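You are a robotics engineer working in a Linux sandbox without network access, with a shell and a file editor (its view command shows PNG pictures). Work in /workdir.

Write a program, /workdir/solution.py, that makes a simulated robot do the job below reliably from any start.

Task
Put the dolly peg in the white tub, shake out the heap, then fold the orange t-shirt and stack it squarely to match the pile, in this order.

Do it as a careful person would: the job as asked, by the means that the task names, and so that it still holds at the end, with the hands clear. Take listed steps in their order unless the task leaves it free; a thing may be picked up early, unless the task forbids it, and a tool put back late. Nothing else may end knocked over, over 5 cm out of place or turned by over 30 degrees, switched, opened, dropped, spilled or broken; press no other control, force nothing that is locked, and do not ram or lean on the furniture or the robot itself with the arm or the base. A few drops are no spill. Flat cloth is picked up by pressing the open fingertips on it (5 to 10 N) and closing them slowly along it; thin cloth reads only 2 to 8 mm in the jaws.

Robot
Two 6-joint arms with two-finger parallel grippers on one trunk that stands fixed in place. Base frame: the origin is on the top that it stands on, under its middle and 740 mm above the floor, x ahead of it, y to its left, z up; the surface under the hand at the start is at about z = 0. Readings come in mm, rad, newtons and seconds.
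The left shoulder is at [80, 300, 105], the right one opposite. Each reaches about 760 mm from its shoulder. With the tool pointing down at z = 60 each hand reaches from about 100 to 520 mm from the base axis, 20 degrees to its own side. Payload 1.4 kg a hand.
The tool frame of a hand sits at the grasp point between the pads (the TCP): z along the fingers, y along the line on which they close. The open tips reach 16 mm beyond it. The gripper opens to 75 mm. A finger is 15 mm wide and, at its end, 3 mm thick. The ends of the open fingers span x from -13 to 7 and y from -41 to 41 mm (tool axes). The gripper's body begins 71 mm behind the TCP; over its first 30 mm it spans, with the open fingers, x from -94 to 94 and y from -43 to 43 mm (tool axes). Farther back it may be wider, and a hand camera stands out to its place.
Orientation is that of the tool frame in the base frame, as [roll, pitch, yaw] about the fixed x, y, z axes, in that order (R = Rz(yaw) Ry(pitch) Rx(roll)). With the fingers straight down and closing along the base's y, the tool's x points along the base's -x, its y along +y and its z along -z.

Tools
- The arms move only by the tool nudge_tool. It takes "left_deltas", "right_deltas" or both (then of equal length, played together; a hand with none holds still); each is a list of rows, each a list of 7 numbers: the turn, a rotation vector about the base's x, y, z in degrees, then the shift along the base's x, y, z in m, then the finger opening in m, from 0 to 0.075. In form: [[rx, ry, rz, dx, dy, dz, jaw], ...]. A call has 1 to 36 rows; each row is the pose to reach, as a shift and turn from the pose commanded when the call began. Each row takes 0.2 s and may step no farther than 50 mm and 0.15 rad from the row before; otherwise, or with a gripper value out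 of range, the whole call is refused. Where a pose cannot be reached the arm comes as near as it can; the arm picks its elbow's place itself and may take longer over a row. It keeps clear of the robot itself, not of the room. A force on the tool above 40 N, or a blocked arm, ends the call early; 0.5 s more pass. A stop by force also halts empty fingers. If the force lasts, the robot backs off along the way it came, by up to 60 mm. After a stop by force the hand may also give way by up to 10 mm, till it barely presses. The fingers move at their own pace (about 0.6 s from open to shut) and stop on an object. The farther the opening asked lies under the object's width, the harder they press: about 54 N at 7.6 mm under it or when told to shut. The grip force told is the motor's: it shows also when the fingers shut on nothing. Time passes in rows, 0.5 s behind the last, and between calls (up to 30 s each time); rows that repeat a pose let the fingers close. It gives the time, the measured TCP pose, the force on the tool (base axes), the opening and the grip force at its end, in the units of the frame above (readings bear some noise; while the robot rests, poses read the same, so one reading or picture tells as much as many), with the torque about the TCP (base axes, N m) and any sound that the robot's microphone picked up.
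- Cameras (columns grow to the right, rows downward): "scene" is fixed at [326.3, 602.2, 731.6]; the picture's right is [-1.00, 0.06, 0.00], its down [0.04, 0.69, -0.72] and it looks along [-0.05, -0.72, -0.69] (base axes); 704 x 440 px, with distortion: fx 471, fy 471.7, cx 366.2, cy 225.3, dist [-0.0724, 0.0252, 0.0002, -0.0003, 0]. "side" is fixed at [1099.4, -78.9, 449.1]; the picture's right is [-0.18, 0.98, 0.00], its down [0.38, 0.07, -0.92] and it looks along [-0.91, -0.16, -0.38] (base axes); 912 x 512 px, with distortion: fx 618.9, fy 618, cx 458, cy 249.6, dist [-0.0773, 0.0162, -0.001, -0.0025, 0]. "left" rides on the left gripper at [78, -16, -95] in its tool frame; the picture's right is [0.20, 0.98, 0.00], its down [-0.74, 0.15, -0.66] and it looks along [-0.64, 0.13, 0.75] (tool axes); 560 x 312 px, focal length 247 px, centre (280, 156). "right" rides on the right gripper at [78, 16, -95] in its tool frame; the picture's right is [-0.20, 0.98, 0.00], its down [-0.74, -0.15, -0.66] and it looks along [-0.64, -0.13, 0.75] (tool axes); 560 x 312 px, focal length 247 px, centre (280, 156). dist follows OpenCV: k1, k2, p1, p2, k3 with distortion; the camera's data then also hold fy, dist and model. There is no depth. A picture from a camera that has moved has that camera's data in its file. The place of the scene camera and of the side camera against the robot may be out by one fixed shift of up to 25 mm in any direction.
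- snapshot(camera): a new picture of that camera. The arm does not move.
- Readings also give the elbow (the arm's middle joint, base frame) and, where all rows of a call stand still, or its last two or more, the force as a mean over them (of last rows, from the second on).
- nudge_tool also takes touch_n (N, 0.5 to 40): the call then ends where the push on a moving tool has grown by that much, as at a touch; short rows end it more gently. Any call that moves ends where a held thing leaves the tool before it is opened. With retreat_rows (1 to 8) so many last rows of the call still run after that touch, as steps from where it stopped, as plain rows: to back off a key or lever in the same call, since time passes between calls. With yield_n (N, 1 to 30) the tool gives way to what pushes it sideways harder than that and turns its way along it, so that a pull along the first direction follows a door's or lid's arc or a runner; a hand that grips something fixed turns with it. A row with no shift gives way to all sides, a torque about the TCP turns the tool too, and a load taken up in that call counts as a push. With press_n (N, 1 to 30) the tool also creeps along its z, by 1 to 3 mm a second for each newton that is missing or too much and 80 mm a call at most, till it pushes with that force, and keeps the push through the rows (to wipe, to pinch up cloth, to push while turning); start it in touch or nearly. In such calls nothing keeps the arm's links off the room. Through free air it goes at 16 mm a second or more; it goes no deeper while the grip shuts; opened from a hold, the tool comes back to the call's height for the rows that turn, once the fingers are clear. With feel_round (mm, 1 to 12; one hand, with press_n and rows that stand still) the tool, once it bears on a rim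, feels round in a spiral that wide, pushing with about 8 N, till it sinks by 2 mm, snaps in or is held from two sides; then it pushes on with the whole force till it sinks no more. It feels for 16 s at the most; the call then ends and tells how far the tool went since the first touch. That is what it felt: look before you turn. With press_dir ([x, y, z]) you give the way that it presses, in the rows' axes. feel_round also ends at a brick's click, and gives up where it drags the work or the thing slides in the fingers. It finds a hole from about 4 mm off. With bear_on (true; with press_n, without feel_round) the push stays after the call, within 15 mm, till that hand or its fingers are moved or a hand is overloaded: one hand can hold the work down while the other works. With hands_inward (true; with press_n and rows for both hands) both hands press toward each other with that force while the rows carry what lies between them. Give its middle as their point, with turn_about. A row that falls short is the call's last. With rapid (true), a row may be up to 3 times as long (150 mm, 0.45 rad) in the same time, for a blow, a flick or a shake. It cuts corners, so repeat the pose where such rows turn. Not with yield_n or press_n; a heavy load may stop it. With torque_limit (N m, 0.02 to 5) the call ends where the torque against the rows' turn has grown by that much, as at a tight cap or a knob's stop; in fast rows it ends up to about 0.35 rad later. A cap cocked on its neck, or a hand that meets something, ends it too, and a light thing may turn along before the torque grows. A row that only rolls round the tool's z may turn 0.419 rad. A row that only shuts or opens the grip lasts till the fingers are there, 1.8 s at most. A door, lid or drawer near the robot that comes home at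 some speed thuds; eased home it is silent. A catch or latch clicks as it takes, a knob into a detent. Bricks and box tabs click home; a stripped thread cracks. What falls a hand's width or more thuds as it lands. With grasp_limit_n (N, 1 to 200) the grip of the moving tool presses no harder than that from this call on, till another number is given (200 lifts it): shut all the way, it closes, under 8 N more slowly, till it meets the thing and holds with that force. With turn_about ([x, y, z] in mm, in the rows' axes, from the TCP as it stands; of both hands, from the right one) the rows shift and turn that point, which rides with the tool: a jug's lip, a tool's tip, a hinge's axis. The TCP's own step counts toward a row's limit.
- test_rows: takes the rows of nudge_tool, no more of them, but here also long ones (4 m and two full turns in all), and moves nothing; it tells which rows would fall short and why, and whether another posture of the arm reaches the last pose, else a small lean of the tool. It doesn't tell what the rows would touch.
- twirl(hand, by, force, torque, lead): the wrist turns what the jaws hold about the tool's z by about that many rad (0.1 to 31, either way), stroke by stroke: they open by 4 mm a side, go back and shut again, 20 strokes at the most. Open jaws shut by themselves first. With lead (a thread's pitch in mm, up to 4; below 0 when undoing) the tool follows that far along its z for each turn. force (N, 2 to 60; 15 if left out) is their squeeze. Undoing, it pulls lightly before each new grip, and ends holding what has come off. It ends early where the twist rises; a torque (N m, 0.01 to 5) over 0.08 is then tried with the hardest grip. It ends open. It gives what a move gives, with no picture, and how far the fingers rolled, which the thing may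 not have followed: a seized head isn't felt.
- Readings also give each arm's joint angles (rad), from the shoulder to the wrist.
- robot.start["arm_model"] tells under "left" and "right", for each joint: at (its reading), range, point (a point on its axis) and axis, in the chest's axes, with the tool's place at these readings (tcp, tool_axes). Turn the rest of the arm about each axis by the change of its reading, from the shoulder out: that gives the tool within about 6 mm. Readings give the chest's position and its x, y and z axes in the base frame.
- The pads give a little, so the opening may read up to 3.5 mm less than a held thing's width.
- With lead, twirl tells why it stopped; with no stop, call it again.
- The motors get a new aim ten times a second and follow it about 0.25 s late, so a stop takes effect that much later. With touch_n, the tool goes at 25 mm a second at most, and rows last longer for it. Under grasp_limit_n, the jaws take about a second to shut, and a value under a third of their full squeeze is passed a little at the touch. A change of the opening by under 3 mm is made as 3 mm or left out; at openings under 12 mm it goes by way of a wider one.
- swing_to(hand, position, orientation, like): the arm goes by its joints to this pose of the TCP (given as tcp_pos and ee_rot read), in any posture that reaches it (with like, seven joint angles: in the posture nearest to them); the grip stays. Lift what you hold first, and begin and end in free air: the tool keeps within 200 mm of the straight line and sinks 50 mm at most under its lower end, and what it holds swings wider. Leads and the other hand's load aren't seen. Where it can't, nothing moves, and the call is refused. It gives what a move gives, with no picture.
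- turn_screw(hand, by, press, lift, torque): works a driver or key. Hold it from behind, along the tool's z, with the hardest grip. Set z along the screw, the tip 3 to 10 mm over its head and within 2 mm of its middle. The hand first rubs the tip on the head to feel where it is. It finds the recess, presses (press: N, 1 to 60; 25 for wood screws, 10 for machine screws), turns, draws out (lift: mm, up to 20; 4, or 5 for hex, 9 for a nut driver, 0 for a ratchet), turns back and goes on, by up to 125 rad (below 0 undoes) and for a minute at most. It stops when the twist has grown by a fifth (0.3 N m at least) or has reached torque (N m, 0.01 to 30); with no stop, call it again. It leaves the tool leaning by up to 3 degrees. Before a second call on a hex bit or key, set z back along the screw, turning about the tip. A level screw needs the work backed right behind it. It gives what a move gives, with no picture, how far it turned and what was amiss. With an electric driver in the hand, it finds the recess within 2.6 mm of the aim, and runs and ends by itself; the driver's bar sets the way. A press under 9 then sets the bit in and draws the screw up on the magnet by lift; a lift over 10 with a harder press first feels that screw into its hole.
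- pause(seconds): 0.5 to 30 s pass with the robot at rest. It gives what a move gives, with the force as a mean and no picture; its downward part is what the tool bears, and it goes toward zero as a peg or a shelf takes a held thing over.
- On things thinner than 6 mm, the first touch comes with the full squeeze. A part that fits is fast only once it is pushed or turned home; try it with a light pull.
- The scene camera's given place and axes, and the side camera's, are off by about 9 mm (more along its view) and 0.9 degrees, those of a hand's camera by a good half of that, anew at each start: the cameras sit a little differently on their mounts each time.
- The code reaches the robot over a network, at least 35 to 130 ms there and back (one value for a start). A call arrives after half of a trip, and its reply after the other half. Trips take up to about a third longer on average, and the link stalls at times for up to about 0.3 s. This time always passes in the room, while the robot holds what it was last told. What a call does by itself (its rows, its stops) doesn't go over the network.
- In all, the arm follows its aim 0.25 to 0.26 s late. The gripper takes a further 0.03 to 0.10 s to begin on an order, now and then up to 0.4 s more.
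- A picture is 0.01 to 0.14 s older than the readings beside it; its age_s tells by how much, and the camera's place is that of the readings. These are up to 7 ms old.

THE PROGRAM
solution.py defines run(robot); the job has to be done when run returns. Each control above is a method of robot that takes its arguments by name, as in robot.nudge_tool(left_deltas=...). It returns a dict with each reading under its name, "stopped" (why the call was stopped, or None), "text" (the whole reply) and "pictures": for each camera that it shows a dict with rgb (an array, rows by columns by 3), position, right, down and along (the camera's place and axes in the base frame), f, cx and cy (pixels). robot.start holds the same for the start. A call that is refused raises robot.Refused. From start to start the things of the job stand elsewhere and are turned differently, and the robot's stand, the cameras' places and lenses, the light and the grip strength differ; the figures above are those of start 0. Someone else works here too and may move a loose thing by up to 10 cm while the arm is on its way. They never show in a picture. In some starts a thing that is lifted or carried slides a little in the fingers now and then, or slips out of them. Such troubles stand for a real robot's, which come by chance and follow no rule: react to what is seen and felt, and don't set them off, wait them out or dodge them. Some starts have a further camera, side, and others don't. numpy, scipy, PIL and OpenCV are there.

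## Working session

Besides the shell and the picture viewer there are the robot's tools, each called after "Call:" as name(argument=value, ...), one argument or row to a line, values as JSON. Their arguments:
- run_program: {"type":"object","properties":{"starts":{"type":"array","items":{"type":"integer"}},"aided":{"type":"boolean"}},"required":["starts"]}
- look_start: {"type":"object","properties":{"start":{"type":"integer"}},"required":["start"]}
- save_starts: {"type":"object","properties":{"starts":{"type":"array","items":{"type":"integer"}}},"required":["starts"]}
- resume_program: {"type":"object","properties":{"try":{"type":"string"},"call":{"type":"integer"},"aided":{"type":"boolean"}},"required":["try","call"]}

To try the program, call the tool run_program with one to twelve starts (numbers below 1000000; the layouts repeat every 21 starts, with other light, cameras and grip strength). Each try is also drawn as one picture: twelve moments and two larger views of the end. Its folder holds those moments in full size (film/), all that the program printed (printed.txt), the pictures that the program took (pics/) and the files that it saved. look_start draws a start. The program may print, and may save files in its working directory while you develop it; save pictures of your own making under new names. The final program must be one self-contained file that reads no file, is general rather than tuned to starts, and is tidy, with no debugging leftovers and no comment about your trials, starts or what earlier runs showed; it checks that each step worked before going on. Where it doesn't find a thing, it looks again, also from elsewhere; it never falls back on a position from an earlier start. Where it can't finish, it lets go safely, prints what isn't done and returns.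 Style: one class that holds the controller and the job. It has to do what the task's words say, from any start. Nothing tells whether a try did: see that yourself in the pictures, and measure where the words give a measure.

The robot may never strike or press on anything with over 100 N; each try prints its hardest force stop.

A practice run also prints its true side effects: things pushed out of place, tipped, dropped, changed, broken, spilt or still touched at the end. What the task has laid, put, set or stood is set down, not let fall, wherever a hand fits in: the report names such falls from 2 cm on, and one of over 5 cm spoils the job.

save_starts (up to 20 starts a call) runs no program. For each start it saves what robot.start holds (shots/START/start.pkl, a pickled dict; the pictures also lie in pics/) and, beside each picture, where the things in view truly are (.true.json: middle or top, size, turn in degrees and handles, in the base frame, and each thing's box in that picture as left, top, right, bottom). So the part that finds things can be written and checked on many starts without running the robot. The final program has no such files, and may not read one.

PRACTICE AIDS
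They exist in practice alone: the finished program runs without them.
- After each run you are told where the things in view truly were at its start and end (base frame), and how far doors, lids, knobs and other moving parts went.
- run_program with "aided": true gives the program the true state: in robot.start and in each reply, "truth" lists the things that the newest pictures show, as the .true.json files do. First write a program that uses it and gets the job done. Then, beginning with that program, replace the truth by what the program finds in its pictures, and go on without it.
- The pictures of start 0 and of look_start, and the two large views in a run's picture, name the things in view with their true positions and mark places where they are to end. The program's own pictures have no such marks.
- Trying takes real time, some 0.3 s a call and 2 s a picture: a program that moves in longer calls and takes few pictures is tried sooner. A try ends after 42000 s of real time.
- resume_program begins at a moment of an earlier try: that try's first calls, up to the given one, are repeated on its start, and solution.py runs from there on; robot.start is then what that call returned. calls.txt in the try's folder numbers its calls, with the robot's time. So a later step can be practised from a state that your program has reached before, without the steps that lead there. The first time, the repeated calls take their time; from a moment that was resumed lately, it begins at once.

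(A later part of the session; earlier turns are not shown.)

View /workdir/view/a.png

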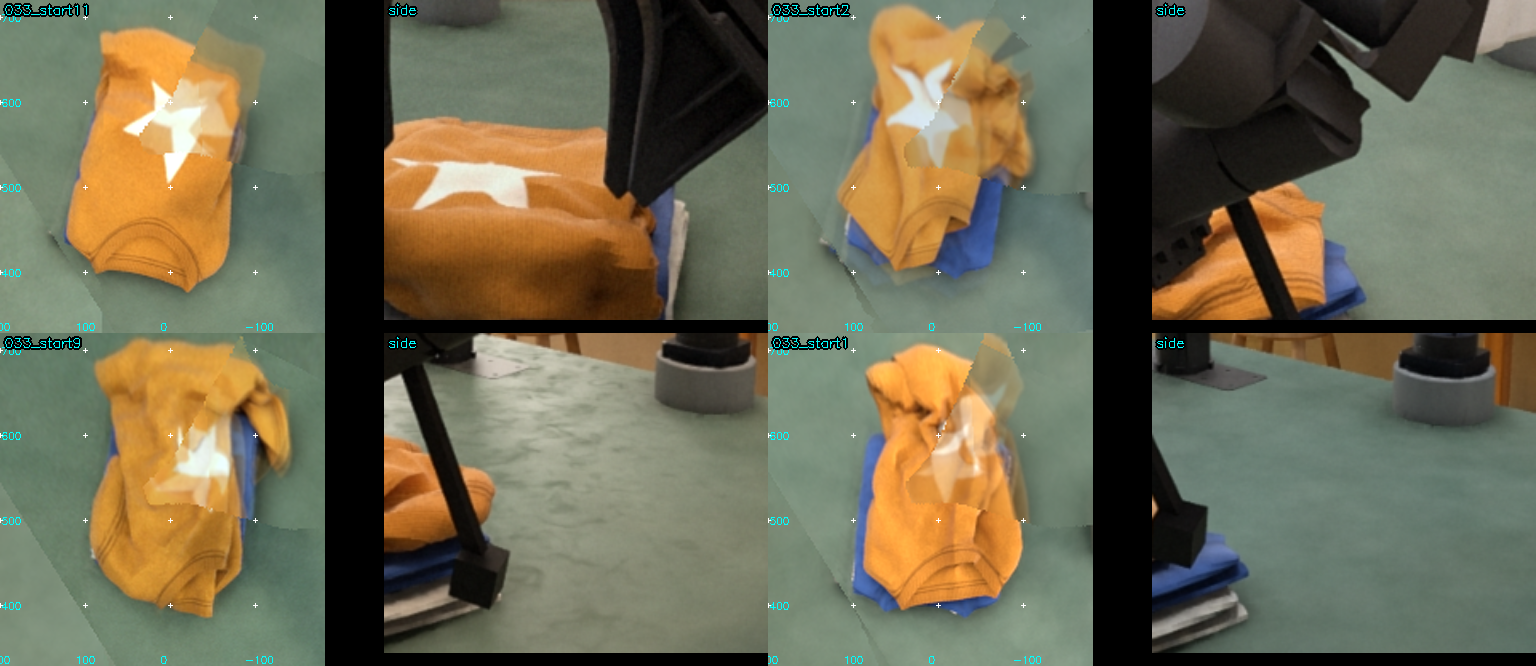

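```bash
cd /workdir; wc -l src/*.py; cat src/00_head.py src/10_kin.py src/20_motion.py
```

```text
   78 src/00_head.py
  130 src/10_kin.py
  127 src/20_motion.py
  215 src/30_vision.py
   80 src/40_peg.py
  135 src/50_cloth.py
  176 src/60_unfold.py
   92 src/70_fold.py
  122 src/80_pile.py
   30 src/90_job.py
 1185 total
"""Peg into the tub, then shake out, fold and stack the t-shirt. Units are mm and rad."""
import re

import cv2
import numpy as np
from scipy.ndimage import map_coordinates
from scipy.optimize import least_squares
from scipy.spatial.transform import Rotation

PI = np.pi
UP = np.array([0.0, 0.0, 1.0])
HANDS = ('left', 'right')
SIDE = {'left': 1, 'right': -1}

# Arm geometry.
BASE_X, BASE_Y, SHOULDER_R, SHOULDER_Z = 60.0, 300.0, 20.0, 105.0
UPPER_ARM, FOREARM, BEND, WRIST, HAND, HAND_OFFSET = 264.0, 252.3, 0.2402, 74.4, 165.9, 44.0
LOW = np.array([-2.583, -1.535, 0.035, -1.535, 0.035, -2.059])
HIGH = np.array([3.019, 2.059, 3.054, 1.535, 3.106, 2.059])
FRICTION = np.radians([0.35, 0.85, 1.0, 1.5, 0.95, 0.8])
STIFFNESS = np.array([80, 80, 80, 10, 10, 10]) * 1000.0
TIP, CLEAR = 16.0, 40.0
BODY = np.array([[94, y, z] for y in (-30, 30) for z in (-107, -83)]
                + [[x, y, -71] for x in (-94, 20) for y in (-43, 43)]
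                + [[-94, y, -240] for y in (-35, 35)], float)
# Balls (x, y, z, radius) that fill the gripper, the wrist, the forearm and the upper arm, each in its own axes.
BALLS = [np.array(part, float) for part in (
    [[-4, 0, -7, 18], [-30, 0, -48, 24], [-44, 32, -84, 18], [-44, -36, -84, 18], [-88, 0, -82, 24],
     [-44, 0, -132, 28], [117, -24, -110, 19], [60, -14, -126, 10], [15, -10, -145, 10]],
    [[0, 0, 0, 30], [-45, 0, 0, 28], [-87, 0, -5, 32], [0, 0, -72, 40]],
    [[0, 0, -67, 34], [0, 0, -130, 37], [0, 0, -185, 38], [10, 0, -250, 58]],
    [[0, 0, 170, 45], [0, 0, 90, 45], [0, 0, 0, 55]])]
RADII = np.concatenate(BALLS)[:, 3]
# The same with the room that the hand and the wrist need from their own upper arm.
PADDED = RADII[:13] + np.where(np.arange(13) == 6, 2, 22)
MAST = np.array([[-5.0, 0, 35, 60], [-20, 0, 130, 45]])

# Hand cameras.
FOCAL, CENTRE = 247.0, np.array([280.0, 156.0])
APEX = np.array([6.0, 0.0, TIP])
MAT = np.array([112.0, 131.0, 113.0])

# Postures from which a hand's camera overlooks the table; both arms share those for calibration.
SURVEY = [{'left': [-0.39, -0.36, 1.64, 1.32, 0.69, 1.92], 'right': [0.08, -0.07, 1.52, 1.4, 0.57, 1.9]},
          {'left': [-0.16, -0.04, 1.35, 1.37, 1.04, 1.36], 'right': [-0.13, -0.2, 1.51, 1.38, 1.03, 1.35]},
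          {'left': [0.41, -0.04, 1.67, 1.36, 0.98, 1.23], 'right': [0.41, 0.37, 1.25, 0.95, 1.08, 1.4]}]
PARK = [-0.4, -0.5, 1.4, 1.45, 1.57, 0.0]
CALIBRATION = [[0.29, 0.10, 1.45, 1.40, 1.71, -0.67], [0.89, -0.49, 2.14, 1.16, 2.60, -1.70],
               [0.55, 0.55, 0.90, 1.24, 2.34, -1.84], [0.27, -0.15, 1.72, 1.32, 1.22, 0.49],
               [-0.17, -0.26, 1.86, 1.39, 1.25, 1.66], [-0.41, -0.31, 2.01, 1.28, 0.51, 1.82]]

# The table top: roughly its right, left and near edges, and the grid of its map.
TABLE = np.array([-415.0, 398.0, -55.0])
CELL, ORIGIN, GRID = 2.0, np.array([0.0, -420.0]), (420, 500)
# The line (y) along which the shirt is laid out.
MIDDLE = 55.0
# The pile: its height, how its weight spreads, how far off it can be pressed, and the forces (N) that drag it.
PILE, GYRATION, REACH, PRESS, PULL = 42.0, 120.0, 712.0, 6.0, 2.5


class Mishap(RuntimeError):
    """A step went wrong in a way that a new look and a new try may mend."""


class Job:
    """The controller of the two arms and the job that they do."""

    def __init__(self, robot):
        self.robot, self.state = robot, robot.start
        self.error = {h: np.zeros(12) for h in HANDS}
        self.table = np.append(TABLE, 0.0)
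        self.command = {h: self.reading(h) for h in HANDS}
        self.goal = {h: self.reading(h) for h in HANDS}
        self.lead = {h: np.zeros(6) for h in HANDS}
        self.jaw = {h: 75.0 for h in HANDS}
        self.adrift = set()
        self.fingers, self.balance = {}, {h: np.ones(3) for h in HANDS}
        self.blocks, self.depth = {}, 0.0

    # ---- Kinematics ----

    @staticmethod
    def forward(hand, q):
        """Tool position and axes for joint angles (any number of sets)."""
        s, q = SIDE[hand], np.asarray(q, float)
        yaw, fore, lean = -s * q[..., 0], q[..., 1] + q[..., 2] - BEND, q[..., 1:4].sum(-1)
        r = SHOULDER_R + UPPER_ARM * np.sin(q[..., 1]) + FOREARM * np.sin(fore) + WRIST * np.sin(lean)
        z = SHOULDER_Z + UPPER_ARM * np.cos(q[..., 1]) + FOREARM * np.cos(fore) + WRIST * np.cos(lean)
        axes = Job.euler('ZYX', yaw, lean, s * (PI / 2 - q[..., 4])) @ Job.euler('ZYX', -s * q[..., 5], 0, 0)
        wrist = np.stack([BASE_X + r * np.cos(yaw), s * BASE_Y + r * np.sin(yaw), z], -1)
        return wrist + axes @ [HAND_OFFSET, 0, HAND], axes

    @staticmethod
    def inverse(hand, point, axes):
        """Joint angles for tool poses, and how far each stays from the limits."""
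        s = SIDE[hand]
        w = point - axes @ [HAND_OFFSET, 0, HAND] - [BASE_X, s * BASE_Y, SHOULDER_Z]
        yaw = np.arctan2(w[..., 1], w[..., 0])
        cos, sin = np.cos(yaw)[..., None], np.sin(yaw)[..., None]
        ahead = cos * axes[..., 0, :] + sin * axes[..., 1, :]
        across = cos * axes[..., 1, :] - sin * axes[..., 0, :]
        lean = (np.arctan2(ahead[..., 2], axes[..., 2, 2]) + PI / 4) % (2 * PI) - PI / 4
        r = np.hypot(w[..., 0], w[..., 1]) - SHOULDER_R - WRIST * np.sin(lean)
        z = w[..., 2] - WRIST * np.cos(lean)
        stretch = (r * r + z * z - UPPER_ARM ** 2 - FOREARM ** 2) / (2 * UPPER_ARM * FOREARM)
        elbow = np.arccos(np.clip(stretch, -1, 1))
        shoulder = np.arctan2(r, z) - np.arctan2(FOREARM * np.sin(elbow), UPPER_ARM + FOREARM * np.cos(elbow))
        q = np.stack([-s * yaw, shoulder, elbow + BEND, lean - shoulder - elbow - BEND,
                      PI / 2 + s * np.arcsin(np.clip(across[..., 2], -1, 1)),
                      -s * np.arctan2(across[..., 0], across[..., 1])], -1)
        bent = np.where(stretch > 1, 10 * (1 - stretch), elbow) - 0.2
        return q, np.minimum(np.minimum(q - LOW, HIGH - q).min(-1), bent)

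    @staticmethod
    def euler(order, *angles):
        angles = np.stack(np.broadcast_arrays(*angles), -1)
        return Rotation.from_euler(order, angles.reshape(-1, 3)).as_matrix().reshape(angles.shape + (3,))

    @staticmethod
    def tool(heading, pitch=0.0, roll=0.0):
        """Fingers down with the camera toward heading; pitch points them away from the camera."""
        return Job.euler('ZYX', heading + PI, PI - pitch, roll)

    @staticmethod
    def unit(angle):
        return np.array([np.cos(angle), np.sin(angle)])

    @staticmethod
    def heading(vector):
        return np.arctan2(vector[1], vector[0])

    @staticmethod
    def wrap(angle):
        return (angle + PI) % (2 * PI) - PI

    def balls(self, hand, q):
        """Centres of the balls that fill an arm."""
        s, q = SIDE[hand], np.asarray(q, float)
        point, axes = self.forward(hand, q)
        links = [self.euler('ZYX', -s * q[..., 0], lean, 0)
                 for lean in (q[..., 1:4].sum(-1), q[..., 1] + q[..., 2] - BEND, q[..., 1])]
        wrist = point - axes @ [HAND_OFFSET, 0, HAND]
        fourth = wrist - WRIST * links[0][..., 2]
        shoulder = fourth - FOREARM * links[1][..., 2] - UPPER_ARM * links[2][..., 2]
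        return np.concatenate([origin[..., None, :] + (part[:, :3] * [1, s, 1]) @ np.swapaxes(frame, -1, -2)
                               for part, origin, frame in zip(BALLS, (point, wrist, fourth, shoulder), (axes, *links))], -2)

    @staticmethod
    def gap(first, second, first_radii=RADII, second_radii=RADII):
        apart = np.linalg.norm(first[..., :, None, :] - second[..., None, :, :], axis=-1)
        return (apart - first_radii[:, None] - second_radii).min((-1, -2))

    def headroom(self, balls, radii):
        """The least distance of sets of balls from the things that stand on the table."""
        least = np.full(balls.shape[:-2], 100.0)
        for block in self.blocks.values():
            inside = (balls - np.append(block['centre'], 0)) @ self.euler('ZYX', block['along'], 0, 0)
            beyond = abs(inside) - [block['length'] / 2, block['width'] / 2, block['height']]
            apart = np.linalg.norm(np.maximum(beyond, 0), axis=-1) + np.minimum(beyond.max(-1), 0)
            least = np.minimum(least, (apart - radii).min(-1))
        return least

    def crowding(self, q):
        """By how much postures come too near to the robot itself and to the things on the table."""
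        balls = {h: self.balls(h, q[h]) for h in q}
        short = sum(np.maximum(-self.gap(b[..., :13, :], b[..., -3:, :], PADDED, RADII[-3:]), 0)
                    + np.maximum(-self.gap(b[..., :13, :], MAST[:, :3], RADII[:13], MAST[:, 3]), 0)
                    + np.maximum(12 - self.headroom(b[..., 1:13, :], RADII[1:13]), 0) for b in balls.values())
        both = [balls[h] if h in q else self.balls(h, self.goal[h]) for h in HANDS]
        return short + np.maximum(CLEAR - self.gap(*both), 0)

    def postures(self, points, wanted, near=None, level=False, floor=10.0, ahead=0.0):
        """Joint angles that bring hands to points, clear of each other, with tools nearest to the wanted axes.

        With near, they keep close to those angles; with level, the two fingertips of a hand are equally high;
        with ahead, the points lie that far beyond the grasp points.
        """
        rng = np.random.default_rng(0)

        def rate(hand, axes):
            point = points[hand] - ahead * axes[..., 2]
            q, margin = self.inverse(hand, point, axes)
            cost = ((axes - wanted[hand]) ** 2).sum((1, 2)) + 100 * np.maximum(0.12 - margin, 0)
            cost += 0.3 * np.maximum(floor - (point[:, 2:] + axes[:, 2] @ BODY.T).min(1), 0)
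            cost += 150 * level * axes[:, 2, 1] ** 2
            return q, cost if near is None else cost + 0.2 * ((q - near[hand]) ** 2).sum(1)

        best = {}
        for hand in points:
            tries = np.concatenate([wanted[hand][None], Rotation.random(3000, random_state=1).as_matrix()])
            best[hand] = tries[np.argsort(rate(hand, tries)[1])[:4]]
        for spread in (0.35, 0.25, 0.15, 0.1, 0.05, 0.03, 0.015):
            tries, q, cost = {}, {}, 0
            for hand in points:
                turns = rng.normal(0, spread, (4, 150, 3)) * (rng.random((4, 150, 1)) < 0.75)
                turns[:, 0] = 0
                tries[hand] = Rotation.from_rotvec(turns.reshape(-1, 3)).as_matrix() @ np.repeat(best[hand], 150, 0)
                q[hand], own = rate(hand, tries[hand])
                cost = cost + own
            order = np.argsort(cost + 0.06 * self.crowding(q))
            best = {h: tries[h][order[:4]] for h in points}
        for hand in points:
            if self.inverse(hand, points[hand] - ahead * best[hand][0][:, 2], best[hand][0])[1] < 0:
                raise Mishap(f'the {hand} hand does not reach {np.round(points[hand])}')
        return {h: q[h][order[0]] for h in points}

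    def posture(self, hand, point, wanted, **options):
        return self.postures({hand: np.asarray(point, float)}, {hand: wanted}, **options)[hand]

    # ---- Motion ----

    def reading(self, hand):
        return np.delete(np.array(self.state[hand + '_joint angles'], float), 2)

    def joints(self, hand):
        return self.reading(hand) + self.error[hand][:6]

    def place(self, hand):
        """Where the tool is."""
        return self.forward(hand, self.joints(hand))[0]

    def aim(self, hand):
        """The pose that the tool was last sent to."""
        return self.forward(hand, self.goal[hand])

    def width(self, hand):
        return self.state[hand + '_grip_width']

    def send(self, commands, jaws, **options):
        """Plays rows of joint commands and openings; goes on after a row that falls only a little short."""
        rows, rapid = {}, False
        for hand, q in commands.items():
            points, axes = self.forward(hand, np.vstack([self.command[hand], q]))
            turns = Rotation.from_matrix(axes @ axes[0].T)
            steps = np.linalg.norm(np.diff(points, axis=0), axis=1)
            rapid |= bool(steps.max() > 49.5 or (turns[1:] * turns[:-1].inv()).magnitude().max() > 0.148)
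            rows[hand + '_deltas'] = np.c_[turns[1:].as_rotvec(degrees=True), (points[1:] - points[0]) / 1000,
                                           np.asarray(jaws[hand]) / 1000].round(7).tolist()
        self.state = self.robot.nudge_tool(**rows, **options, rapid=rapid)
        text, count = self.state['text'], len(q)
        ended = re.search(r'(?:stopped in|as the arm can:) row (\d+)', text)
        played = min(int(ended[1]), count) if ended else count
        for hand, q in commands.items():
            self.command[hand], self.jaw[hand] = q[played - 1], jaws[hand][played - 1]
        if not ended and not self.state['stopped']:
            return
        self.adrift.update(commands)
        short = np.array(re.findall(r'short by ([\d.]+) mm and ([\d.]+) rad', text), float)
        if self.state['stopped'] or not len(short) or (short > [12, 0.12]).any():
            for hand in commands:
                if self.state['stopped']:
                    self.command[hand] = self.reading(hand)
                self.goal[hand], self.lead[hand] = self.command[hand] + self.error[hand][:6], np.zeros(6)
            raise Mishap('a move was cut short')
        if played < count:
            self.send({h: q[played:] for h, q in commands.items()}, {h: j[played:] for h, j in jaws.items()}, **options)

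    def move(self, ways, jaws=None, step=30.0, hold=0, rows=1):
        """Leads the hands together through their postures, commanding ahead of the joints' friction."""
        paths = {h: [self.goal[h]] for h in ways}
        for leg in zip(*(np.reshape(way, (-1, 6)) for way in ways.values())):
            count = rows
            for hand, q in zip(ways, leg):
                points, axes = self.forward(hand, np.linspace(paths[hand][-1], q, 9))
                turn = Rotation.from_matrix(axes[1:] @ axes[:-1].transpose(0, 2, 1)).magnitude().max()
                shift = np.linalg.norm(np.diff(points, axis=0), axis=1).max()
                count = max(count, int(np.ceil(8 * shift / step)), int(np.ceil(8 * turn / min(0.1 + step / 400, 0.33))))
            for hand, q in zip(ways, leg):
                paths[hand] += list(np.linspace(paths[hand][-1], q, count + 1)[1:])
        commands, openings = {}, {}
        for hand, path in paths.items():
            jaw = (jaws or {}).get(hand, self.jaw[hand])
            openings[hand] = [*np.linspace(self.jaw[hand], jaw, len(path))[1:], *[jaw] * hold]
            commands[hand] = []
            for q in path[1:] + path[-1:] * hold:
                self.lead[hand] = np.clip(self.lead[hand] + 3 * (q - self.goal[hand]), -FRICTION, FRICTION)
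                self.goal[hand] = q
                commands[hand].append(self.joint_command(hand))
        for first in range(0, len(commands[hand]), 36):
            part = slice(first, first + 36)
            self.send({h: commands[h][part] for h in ways}, {h: openings[h][part] for h in ways})

    def joint_command(self, hand):
        q = self.goal[hand] - self.error[hand][:6] + self.lead[hand]
        return np.clip(q, LOW + [0, 0, BEND + 0.05, 0, 0, 0] + 0.01, HIGH - 0.01)

    def settle(self, hands, within=3.0):
        """Takes out what friction has left of the way to the goal."""
        hands = [h for h in hands if np.linalg.norm(self.place(h) - self.aim(h)[0]) > within]
        for hand in hands:
            miss, pull = self.goal[hand] - self.joints(hand), self.command[hand] - self.reading(hand)
            ahead = np.sign(miss) * np.clip(pull * np.sign(miss), FRICTION, 2 * FRICTION)
            self.lead[hand] = np.where(abs(miss) < 0.003, pull - miss, ahead)
        if hands:
            self.send({h: [self.joint_command(h)] for h in hands}, {h: [self.jaw[h]] for h in hands})

    def shifted(self, shifts, postures=None):
        """Postures (the last goals, unless others are given) with the tools moved by shifts."""
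        postures, points, axes, moved = postures or self.goal, {}, {}, {}
        for hand, shift in shifts.items():
            point, axes[hand] = self.forward(hand, postures[hand])
            points[hand] = point + shift
            moved[hand], margin = self.inverse(hand, points[hand], axes[hand])
            if margin < 0.05:
                del moved[hand]
        if len(moved) == len(shifts) and (self.crowding(moved) < 8 or max(s[2] for s in shifts.values()) < 0):
            return moved
        return self.postures(points, axes, near=postures)

    def touch_down(self, postures, depth):
        """Goes to postures and from there gently down by a depth."""
        ways = {}
        for hand, q in postures.items():
            point, axes = self.forward(hand, q)
            ways[hand] = [q, *self.inverse(hand, point - np.outer([0.4, 0.7, 1], depth * UP), axes)[0]]
        self.move(ways, step=22, hold=1)

    def set_jaws(self, jaws):
        self.send({h: [self.command[h]] for h in jaws}, {h: [jaw] for h, jaw in jaws.items()})

    def rise(self, hands, height=170.0):
        """Lifts hands straight up to a height."""
        low = {h: (height - self.aim(h)[0][2]) * UP for h in hands if self.aim(h)[0][2] < height - 5}
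        if low:
            self.move(self.shifted(low), step=60)

    def regain(self, hand):
        """Sets the command anew after a move that was cut short, since rows count from the command."""
        point, axes = self.forward(hand, self.command[hand])
        try:
            self.state = self.robot.swing_to(hand=hand, position=point.tolist(),
                                             orientation=Rotation.from_matrix(axes).as_euler('xyz').tolist())
            self.adrift.discard(hand)
        except self.robot.Refused:
            pass
```

```bash
cd /workdir; cat src/30_vision.py src/50_cloth.py
```

```text
    # ---- Cameras ----

    def view(self, hand):
        picture = self.robot.snapshot(camera=hand)['pictures'][hand]
        rgb = cv2.GaussianBlur(picture['rgb'].astype(np.float32), (0, 0), 0.7)
        return {'hand': hand, 'rgb': rgb * self.balance[hand], 'reading': self.reading(hand),
                'shut': self.width(hand) < 1, 'arms': [self.balls(h, self.joints(h)) for h in HANDS]}

    @staticmethod
    def mount(hand, error):
        """Place and axes (right, down, along) of a hand's camera in the tool frame."""
        s = SIDE[hand]
        axes = Job.euler('ZYX', PI / 2 - s * 0.2043, 0, 0) @ Job.euler('ZYX', 0, 0, -0.7168)
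        return np.array([78, -16 * s, -95]) + error[9:12], Rotation.from_rotvec(error[6:9]).as_matrix() @ axes

    def camera(self, hand, reading, error):
        point, axes = self.forward(hand, reading + error[:6])
        shift, turn = self.mount(hand, error)
        return point + axes @ shift, axes @ turn

    def eye(self, view):
        return self.camera(view['hand'], view['reading'], self.error[view['hand']])

    def project(self, view, points):
        centre, axes = self.eye(view)
        seen = (points - centre) @ axes
        pixels = CENTRE + FOCAL * seen[..., :2] / np.maximum(seen[..., 2:], 1)
        return np.where(seen[..., 2:] > 1, pixels, -1e4)

    @staticmethod
    def tint(rgb, plus, minus):
        return (rgb[..., plus] - rgb[..., minus]) / (rgb.sum(-1) + 30)

    def table_edges(self, view):
        """Two points (edge number, column, row) of each table edge that a view shows."""
        green, red = self.tint(view['rgb'], 1, 0), view['rgb'][..., 0]
        level, across, found = np.median(green[green > 0.02]), np.arange(-36, 36, 0.5), []
        (right, left, near), rng = TABLE, np.random.default_rng(0)
        for edge, (first, last, outward) in enumerate((((near, right, 0), (1100, right, 0), (0, -1, 0)),
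                                                       ((near, left, 0), (1100, left, 0), (0, 1, 0)),
                                                       ((near, right, 0), (near, left, 0), (-1, 0, 0)))):
            points = np.linspace(first, last, 200)
            pixels = self.project(view, points)
            inside = (abs(pixels - CENTRE) < CENTRE + 25).all(1)
            if inside.sum() < 5:
                continue
            start, end = pixels[inside][[0, -1]]
            along = (end - start) / np.linalg.norm(end - start)
            normal = np.array([-along[1], along[0]])
            normal *= np.sign(normal @ (self.project(view, points[inside][0] + outward) - start))
            steps = []
            for s in np.arange(0, np.linalg.norm(end - start), 4):
                scan = (start + s * along + across[:, None] * normal - 0.5).T[::-1]
                g, r = (map_coordinates(layer, scan, order=1, cval=np.nan) for layer in (green, red))
                for j in 12 + np.nonzero((g[12:-13] > 0.35 * level) & (g[13:-12] <= 0.35 * level))[0]:
                    if (g[j - 11:j - 4].min() > 0.5 * level and g[j + 5:j + 11].max() < -0.02
                            and r[j:j + 6].max() > r[j - 10:j - 5].mean() + 15):
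                        rise = np.clip(np.diff(r[j - 4:j + 5]), 0, None) ** 2
                        steps.append((s, np.average(across[j - 4:j + 4] + 0.25, weights=rise)))
            if len(steps) < 12:
                continue
            s, off = np.array(steps).T
            pairs = [p for p in rng.choice(len(s), (60, 2)) if abs(s[p[0]] - s[p[1]]) > 15]
            fits = [abs(off - np.polyval(np.polyfit(s[p], off[p], 1), s)) < 1 for p in pairs]
            good = max(fits, key=np.sum, default=s < 0)
            if good.sum() >= 12:
                line = np.polyfit(s[good], off[good], 1)
                for at in s[good].mean() + s[good].std() * np.array([-1, 1]):
                    found.append((edge, *(start + at * along + np.polyval(line, at) * normal)))
        return found

    def find_fingers(self, hand, views):
        """Keeps the outline of the shut fingers, which are dark in every view; gives their tip's pixel."""
        light = np.median([np.maximum(self.tint(v['rgb'], 1, 0) * 12, self.tint(v['rgb'], 0, 2) * 4)
                           for v in views], 0)
        _, labels = cv2.connectedComponents(cv2.morphologyEx(np.uint8(light < 0.45), cv2.MORPH_OPEN, np.ones((2, 2))))
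        mask = labels == labels[280, 280]
        rows, columns = np.nonzero(mask[100:, 250:310])
        top = rows < rows.min() + 3
        self.fingers[hand] = cv2.dilate(np.uint8(mask), np.ones((9, 9))) > 0
        return np.array([250.5 + columns[top].mean(), 100.0 + rows.min()])

    def calibrate(self):
        """Finds the joints' offsets and the cameras' seats from the table's edges and the fingertips."""
        views = []
        self.move(self.shifted(dict.fromkeys(HANDS, 120 * UP)), dict.fromkeys(HANDS, 0.0), step=60)
        for postures in [dict.fromkeys(HANDS, q) for q in CALIBRATION] + SURVEY[:1]:
            self.move(postures, step=90, hold=3)
            views += [self.view(h) for h in HANDS]
        self.fit_calibration(views)

    def fit_calibration(self, views):
        tips, seen = {}, {}
        for hand in HANDS:
            own = [v for v in views if v['hand'] == hand]
            mat = np.median([np.nanmedian(self.from_above(v, v['rgb'])[40:380, 60:450], (0, 1)) for v in own], 0)
            self.balance[hand] = np.float32(MAT / mat)
            for v in own:
                v['rgb'] *= self.balance[hand]
            tips[hand] = self.find_fingers(hand, own)
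            seen[hand] = np.array([[*v['reading'], *e] for v in own for e in self.table_edges(v)]).reshape(-1, 9)
        spread = np.r_[np.tile([0.012, 0.01, 0.012, 0.03, 0.03, 0.03, 0.006, 0.006, 0.006, 3, 3, 3], 2), 8, 8, 8, 0.01]

        def misses(x):
            table, turn, out = TABLE + x[24:27], self.euler('ZYX', x[27], 0, 0), []
            anchors = np.array([[0, table[0], 0], [0, table[1], 0], [table[2], 0, 0]]) @ turn.T
            for hand, error in zip(HANDS, x[:24].reshape(2, 12)):
                shift, axes = self.mount(hand, error)
                tip = (APEX - shift) @ axes
                out.append(CENTRE + FOCAL * tip[:2] / tip[2] - tips[hand])
                edge = seen[hand][:, 6].astype(int)
                centre, axes = self.camera(hand, seen[hand][:, :6], error)
                line = np.einsum('nji,nj->ni', axes, np.cross(anchors[edge] - centre, turn.T[edge // 2]))
                out.append(((line[:, :2] * (seen[hand][:, 7:] - CENTRE)).sum(1) + FOCAL * line[:, 2])
                           / np.hypot(line[:, 0], line[:, 1]))
            return np.concatenate(out)

        x = np.zeros(28)
        for scale in (4.0, 0.7):
            x = least_squares(lambda y: np.r_[np.arcsinh(misses(y) / scale) * scale / 0.7, y / spread],
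                              x, x_scale=spread).x
        self.error = dict(zip(HANDS, x[:24].reshape(2, 12)))
        self.table = np.append(TABLE + x[24:27], x[27])
        for hand in HANDS:
            self.goal[hand] = self.command[hand] - self.lead[hand] + self.error[hand][:6]
        return misses(x)

    def from_above(self, view, layer, height=3.0):
        """A layer of a view, drawn on the map's grid as if all lay at one height; NaN where it is unseen."""
        rows, columns = np.indices(GRID)
        points = np.dstack([ORIGIN[0] + CELL * columns, ORIGIN[1] + CELL * rows, np.full(GRID, height)])
        pixels = np.float32(self.project(view, points) - 0.5)
        return cv2.remap(np.float32(layer), pixels[..., 0], pixels[..., 1], cv2.INTER_LINEAR, borderValue=(np.nan,) * 3)

    def hidden(self, view):
        """The pixels of a view that show the robot itself."""
        rgb, (centre, axes) = view['rgb'], self.eye(view)
        if view['shut']:
            mask = np.uint8(self.fingers[view['hand']])
        else:
            grey = (self.tint(rgb, 1, 0) < 0.03) & (abs(self.tint(rgb, 0, 2)) < 0.15) & (rgb.sum(2) < 330)
            _, labels = cv2.connectedComponents(cv2.morphologyEx(np.uint8(grey), cv2.MORPH_OPEN, np.ones((3, 3))))
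            mask = cv2.dilate(np.uint8(np.isin(labels, labels[240:][labels[240:] > 0])), np.ones((7, 7)))
        for hand, balls in zip(HANDS, view['arms']):
            first = 13 if hand == view['hand'] else 0
            for ball, radius in zip(balls[first:], RADII[first:]):
                depth = (ball - centre) @ axes[:, 2]
                if depth > 0.5 * np.linalg.norm(ball - centre):
                    cv2.circle(mask, np.int32(self.project(view, ball)).tolist(), int(FOCAL * (radius + 12) / depth), 1, -1)
        return mask > 0

    def colours(self, view):
        """Masks of a view for the mat, pale wood, the orange cloth, white and blue."""
        rgb = np.minimum(view['rgb'], 255 * self.balance[view['hand']].min())
        warm, green = self.tint(rgb, 0, 2), self.tint(rgb, 1, 0)
        mat = (green > 0.022) & (abs(warm) < 0.1)
        light = rgb.sum(2) / (np.median(rgb[mat].sum(1)) if mat.sum() > 3000 else 300)
        mat &= light < 1.45
        return {'mat': mat, 'wood': ~mat & (warm > 0.075) & (light > 0.8), 'orange': (warm > 0.15) & (green < -0.01),
                'white': ~mat & (abs(warm) <= 0.075) & (light > 0.75), 'pale': (warm < 0.13) & (light > 1.15),
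                'blue': (warm < -0.1) & (self.tint(rgb, 2, 1) > 0.04)}

    def chart(self, views, kinds, height=3.0):
        """Map of the table: 1 where the views show one of these colours, 0 where not, NaN where unseen."""
        rows, columns = np.indices(GRID)
        x, y = ORIGIN[0] + CELL * columns, ORIGIN[1] + CELL * rows
        total, weights = np.zeros(GRID), np.zeros(GRID)
        for view in views:
            colours, centre = self.colours(view), self.eye(view)[0]
            shown = np.where(self.hidden(view), np.nan, np.any([colours[k] for k in kinds], 0))
            layer = self.from_above(view, shown, height)
            weight = np.isfinite(layer) / ((x - centre[0]) ** 2 + (y - centre[1]) ** 2 + centre[2] ** 2) ** 2
            total, weights = total + weight * np.nan_to_num(layer), weights + weight
        across = y - self.table[3] * x
        total[(across < self.table[0] + 14) | (across > self.table[1] - 14)] = 0
        return total / np.where(weights > 0, weights, np.nan)

    @staticmethod
    def outlines(chart, least=300.0):
        """Outlines (mm) of the patches of a map, the largest first."""
        found = cv2.findContours(np.uint8(chart > 0.5), cv2.RETR_EXTERNAL, cv2.CHAIN_APPROX_NONE)[0]
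        found = [np.float32(ORIGIN + CELL * c[:, 0]) for c in found]
        return sorted((c for c in found if cv2.contourArea(c) > least), key=cv2.contourArea, reverse=True)

    def box(self, outline):
        """Centre, length, width and the heading of the long side of the least rectangle round an outline."""
        centre, (a, b), angle = cv2.minAreaRect(outline)
        along = (np.radians(angle) + (PI / 2 if b > a else 0)) % PI
        return {'centre': np.array(centre), 'length': max(a, b) + CELL, 'width': min(a, b) + CELL, 'along': along}

    def overlook(self, hand, spot, height, pixel=(280, 70)):
        """A posture from which the camera looks steeply down on a spot and shows it at a pixel."""
        ray = np.append((np.array(pixel) - CENTRE) / FOCAL, 1)
        target, seed = np.append(spot, 0), np.array([0.0, 0.3, 1.2, 1.2, 1.1, 1.6])
        error = np.append(np.zeros(6), self.error[hand][6:])

        def misses(q):
            centre, axes = self.camera(hand, q, error)
            sight = (target - centre) / np.linalg.norm(target - centre)
            return np.r_[(centre - target - height * UP) * [1, 1, 2], 900 * (axes @ ray / np.linalg.norm(ray) - sight),
                         25 * (q - seed)]

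        return least_squares(misses, seed, bounds=(LOW + [0.15, 0.15, 0.65, 0.15, 0.15, 0.15], HIGH - 0.15)).x

    def survey(self):
        """Views of the working area from both hands."""
        self.rise(HANDS)
        for hand in list(self.adrift):
            self.regain(hand)
        views = []
        for postures in SURVEY[::-1]:
            self.move(postures, dict.fromkeys(HANDS, 0.0), step=90, hold=3)
            views += [self.view(h) for h in HANDS]
        return views

    # ---- Handling cloth ----

    def cloth(self, views):
        """The outline of the orange shirt."""
        found = self.outlines(self.chart(views, ['orange'], 5.0), 4000)
        if not found:
            raise RuntimeError('the shirt was not found')
        return found[0]

    def spot(self, tip, out, offset, axes):
        """A grasp at an offset from a tip of the outline; out leads off the cloth there."""
        out = out / np.linalg.norm(out)
        return {'tip': np.array(tip, float), 'out': out, 'offset': offset - self.depth * out, 'axes': axes}

    def closing(self, hand, point, line):
        """Upright tool axes that close along a line, with the camera on the side that suits the arm."""
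        natural = self.heading(point - [BASE_X, SIDE[hand] * BASE_Y]) + PI - 0.45 * SIDE[hand]
        camera = self.heading(line) + PI / 2
        return self.tool(camera + PI * (np.cos(camera - natural) < 0))

    @staticmethod
    def leaning(axes, lean):
        """Tool axes tipped so that the fingers point toward a level vector, by its length in rad."""
        return Rotation.from_rotvec([lean[1], -lean[0], 0]).as_matrix() @ axes

    def fingertips(self, hand):
        point, axes = self.aim(hand)
        return point + TIP * axes[:, 2]

    def grasps(self, spots, height):
        return self.postures({h: np.append(s['tip'] + s['offset'], height) for h, s in spots.items()},
                             {h: s['axes'] for h, s in spots.items()}, level=True, ahead=TIP)

    def rim(self, view, height):
        """The points of the shirt's outline that a view shows."""
        chart = self.chart([view], ['orange'], height)
        rim = (chart > 0.5) & (cv2.dilate(np.uint8(chart <= 0.5), np.ones((3, 3))) > 0)
        return ORIGIN + CELL * np.argwhere(rim)[:, ::-1]

    def refind(self, hand, spot, height):
        """Finds the tip of a spot anew from close by; the flatter the camera looks at it, the less that counts."""
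        view = self.view(hand)
        sight = self.eye(view)[0] - np.append(spot['tip'], height)
        trust = np.interp(sight[2] / np.linalg.norm(sight), [0.5, 0.75], [0, 1])
        points = self.rim(view, height + 5) - spot['tip']
        points = points[np.linalg.norm(points, axis=1) < 50]
        if len(points) >= 10:
            score = points @ spot['out'] - (points @ spot['out'][::-1].dot(np.diag([-1, 1]))) ** 2 / 80
            spot['tip'] = spot['tip'] + trust * points[score > score.max() - 1.5].mean(0)
        elif trust > 0.5:
            raise Mishap('the cloth is not where it was seen')

    def give(self, hand):
        """How far a command must lie under the table for each newton of push."""
        slope = (self.forward(hand, self.goal[hand] + 1e-3 * np.eye(6))[0][:, 2] - self.aim(hand)[0][2]) / 1e-3
        return 0.65 * (slope ** 2 / STIFFNESS).sum()

    def press(self, hands, force):
        """Makes hands that touch the table push on it with a force."""
        self.move(self.shifted({h: (self.place(h)[2] - self.aim(h)[0][2] - force * self.give(h)) * UP for h in hands}))

    def pinch(self, spots, opening, height=0.0):
        """Presses open fingertips on the cloth, closes them along it and lifts it a little."""
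        def raised(by):
            return self.shifted(dict.fromkeys(spots, by * UP), grasps)

        grasps = self.grasps(spots, height)
        high, low = raised(130), raised(55)
        self.move({h: [high[h], low[h]] for h in spots}, dict.fromkeys(spots, 75.0), step=70, hold=2)
        for hand, spot in spots.items():
            self.refind(hand, spot, height)
        grasps = self.grasps(spots, height)
        self.move(raised(35), dict.fromkeys(spots, opening), rows=2, hold=1)
        self.touch_down(raised(14), 22.0)
        for _ in range(3):
            self.press(spots, 7.0)
            try:
                self.move({h: self.goal[h] for h in spots}, dict.fromkeys(spots, 0.0), rows=5, hold=2)
                return self.carry(raised(25))
            except Mishap:
                if not self.state['stopped'] or max(self.jaw[h] for h in spots) == 0:
                    raise
        raise Mishap('the cloth keeps leaving the fingers')

    def carry(self, ways, step=45.0, hold=0):
        """Moves hands that hold cloth."""
        self.move(ways, step=step, hold=hold)
        if min(self.width(h) for h in ways) < 0.4:
            raise Mishap('the cloth is not in the fingers')

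    def course(self, waypoints, axes=None):
        """Postures that take the fingertips through waypoints (each a point for every hand).

        The tools keep near to the axes, which are given once or for each waypoint, else near to their present ones.
        """
        near, ways = self.goal, {h: [] for h in waypoints[0]}
        axes = axes or self.axes()
        for points, wanted in zip(waypoints, axes if isinstance(axes, list) else [axes] * len(waypoints)):
            near = self.postures(points, wanted, near=near, ahead=TIP)
            for hand in ways:
                ways[hand].append(near[hand])
        return ways

    def release(self, opening=45.0, away=None):
        """Lets go of cloth that the hands have brought down, and leaves it upward or by a level shift for each."""
        away = away or dict.fromkeys(HANDS, np.zeros(2))
        self.move({h: self.goal[h] for h in away}, dict.fromkeys(away, opening), rows=3, hold=1)
        low, high = (self.shifted({h: np.append(part * away[h], z) for h in away}) for part, z in ((0.7, 10), (1, 65)))
        self.move({h: [low[h], high[h]] for h in away})

    def pair(self, x, z, span, y=MIDDLE, turn=0.0):
        """Points for the two hands, a span apart round a middle, side by side unless they are turned."""
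        return {h: np.append([x, y] + SIDE[h] * span / 2 * self.unit(PI / 2 + turn), z) for h in HANDS}

    def axes(self):
        return {h: self.aim(h)[1] for h in HANDS}

    def facing(self, lean, turn=0.0):
        """Tools side by side that lean toward each other, with the cameras on the outside."""
        return {h: self.tool(SIDE[h] * PI / 2 + turn, lean) for h in HANDS}

    def stretch(self):
        """Draws the hands apart until the cloth between them is taut; gives their distance."""
        for _ in range(16):
            span = self.place('left')[1] - self.place('right')[1]
            if self.aim('left')[0][1] - self.aim('right')[0][1] > span + 15:
                break
            self.carry(self.shifted({h: np.array([0, 13.0 * SIDE[h], 0]) for h in HANDS}))
        return span

    def shake(self):
        high = {h: self.goal[h] for h in HANDS}
        low = self.shifted(dict.fromkeys(HANDS, np.array([-30.0, 0, -70])))
        self.carry({h: [low[h], low[h], high[h], high[h]] * 2 for h in HANDS}, step=140)
```

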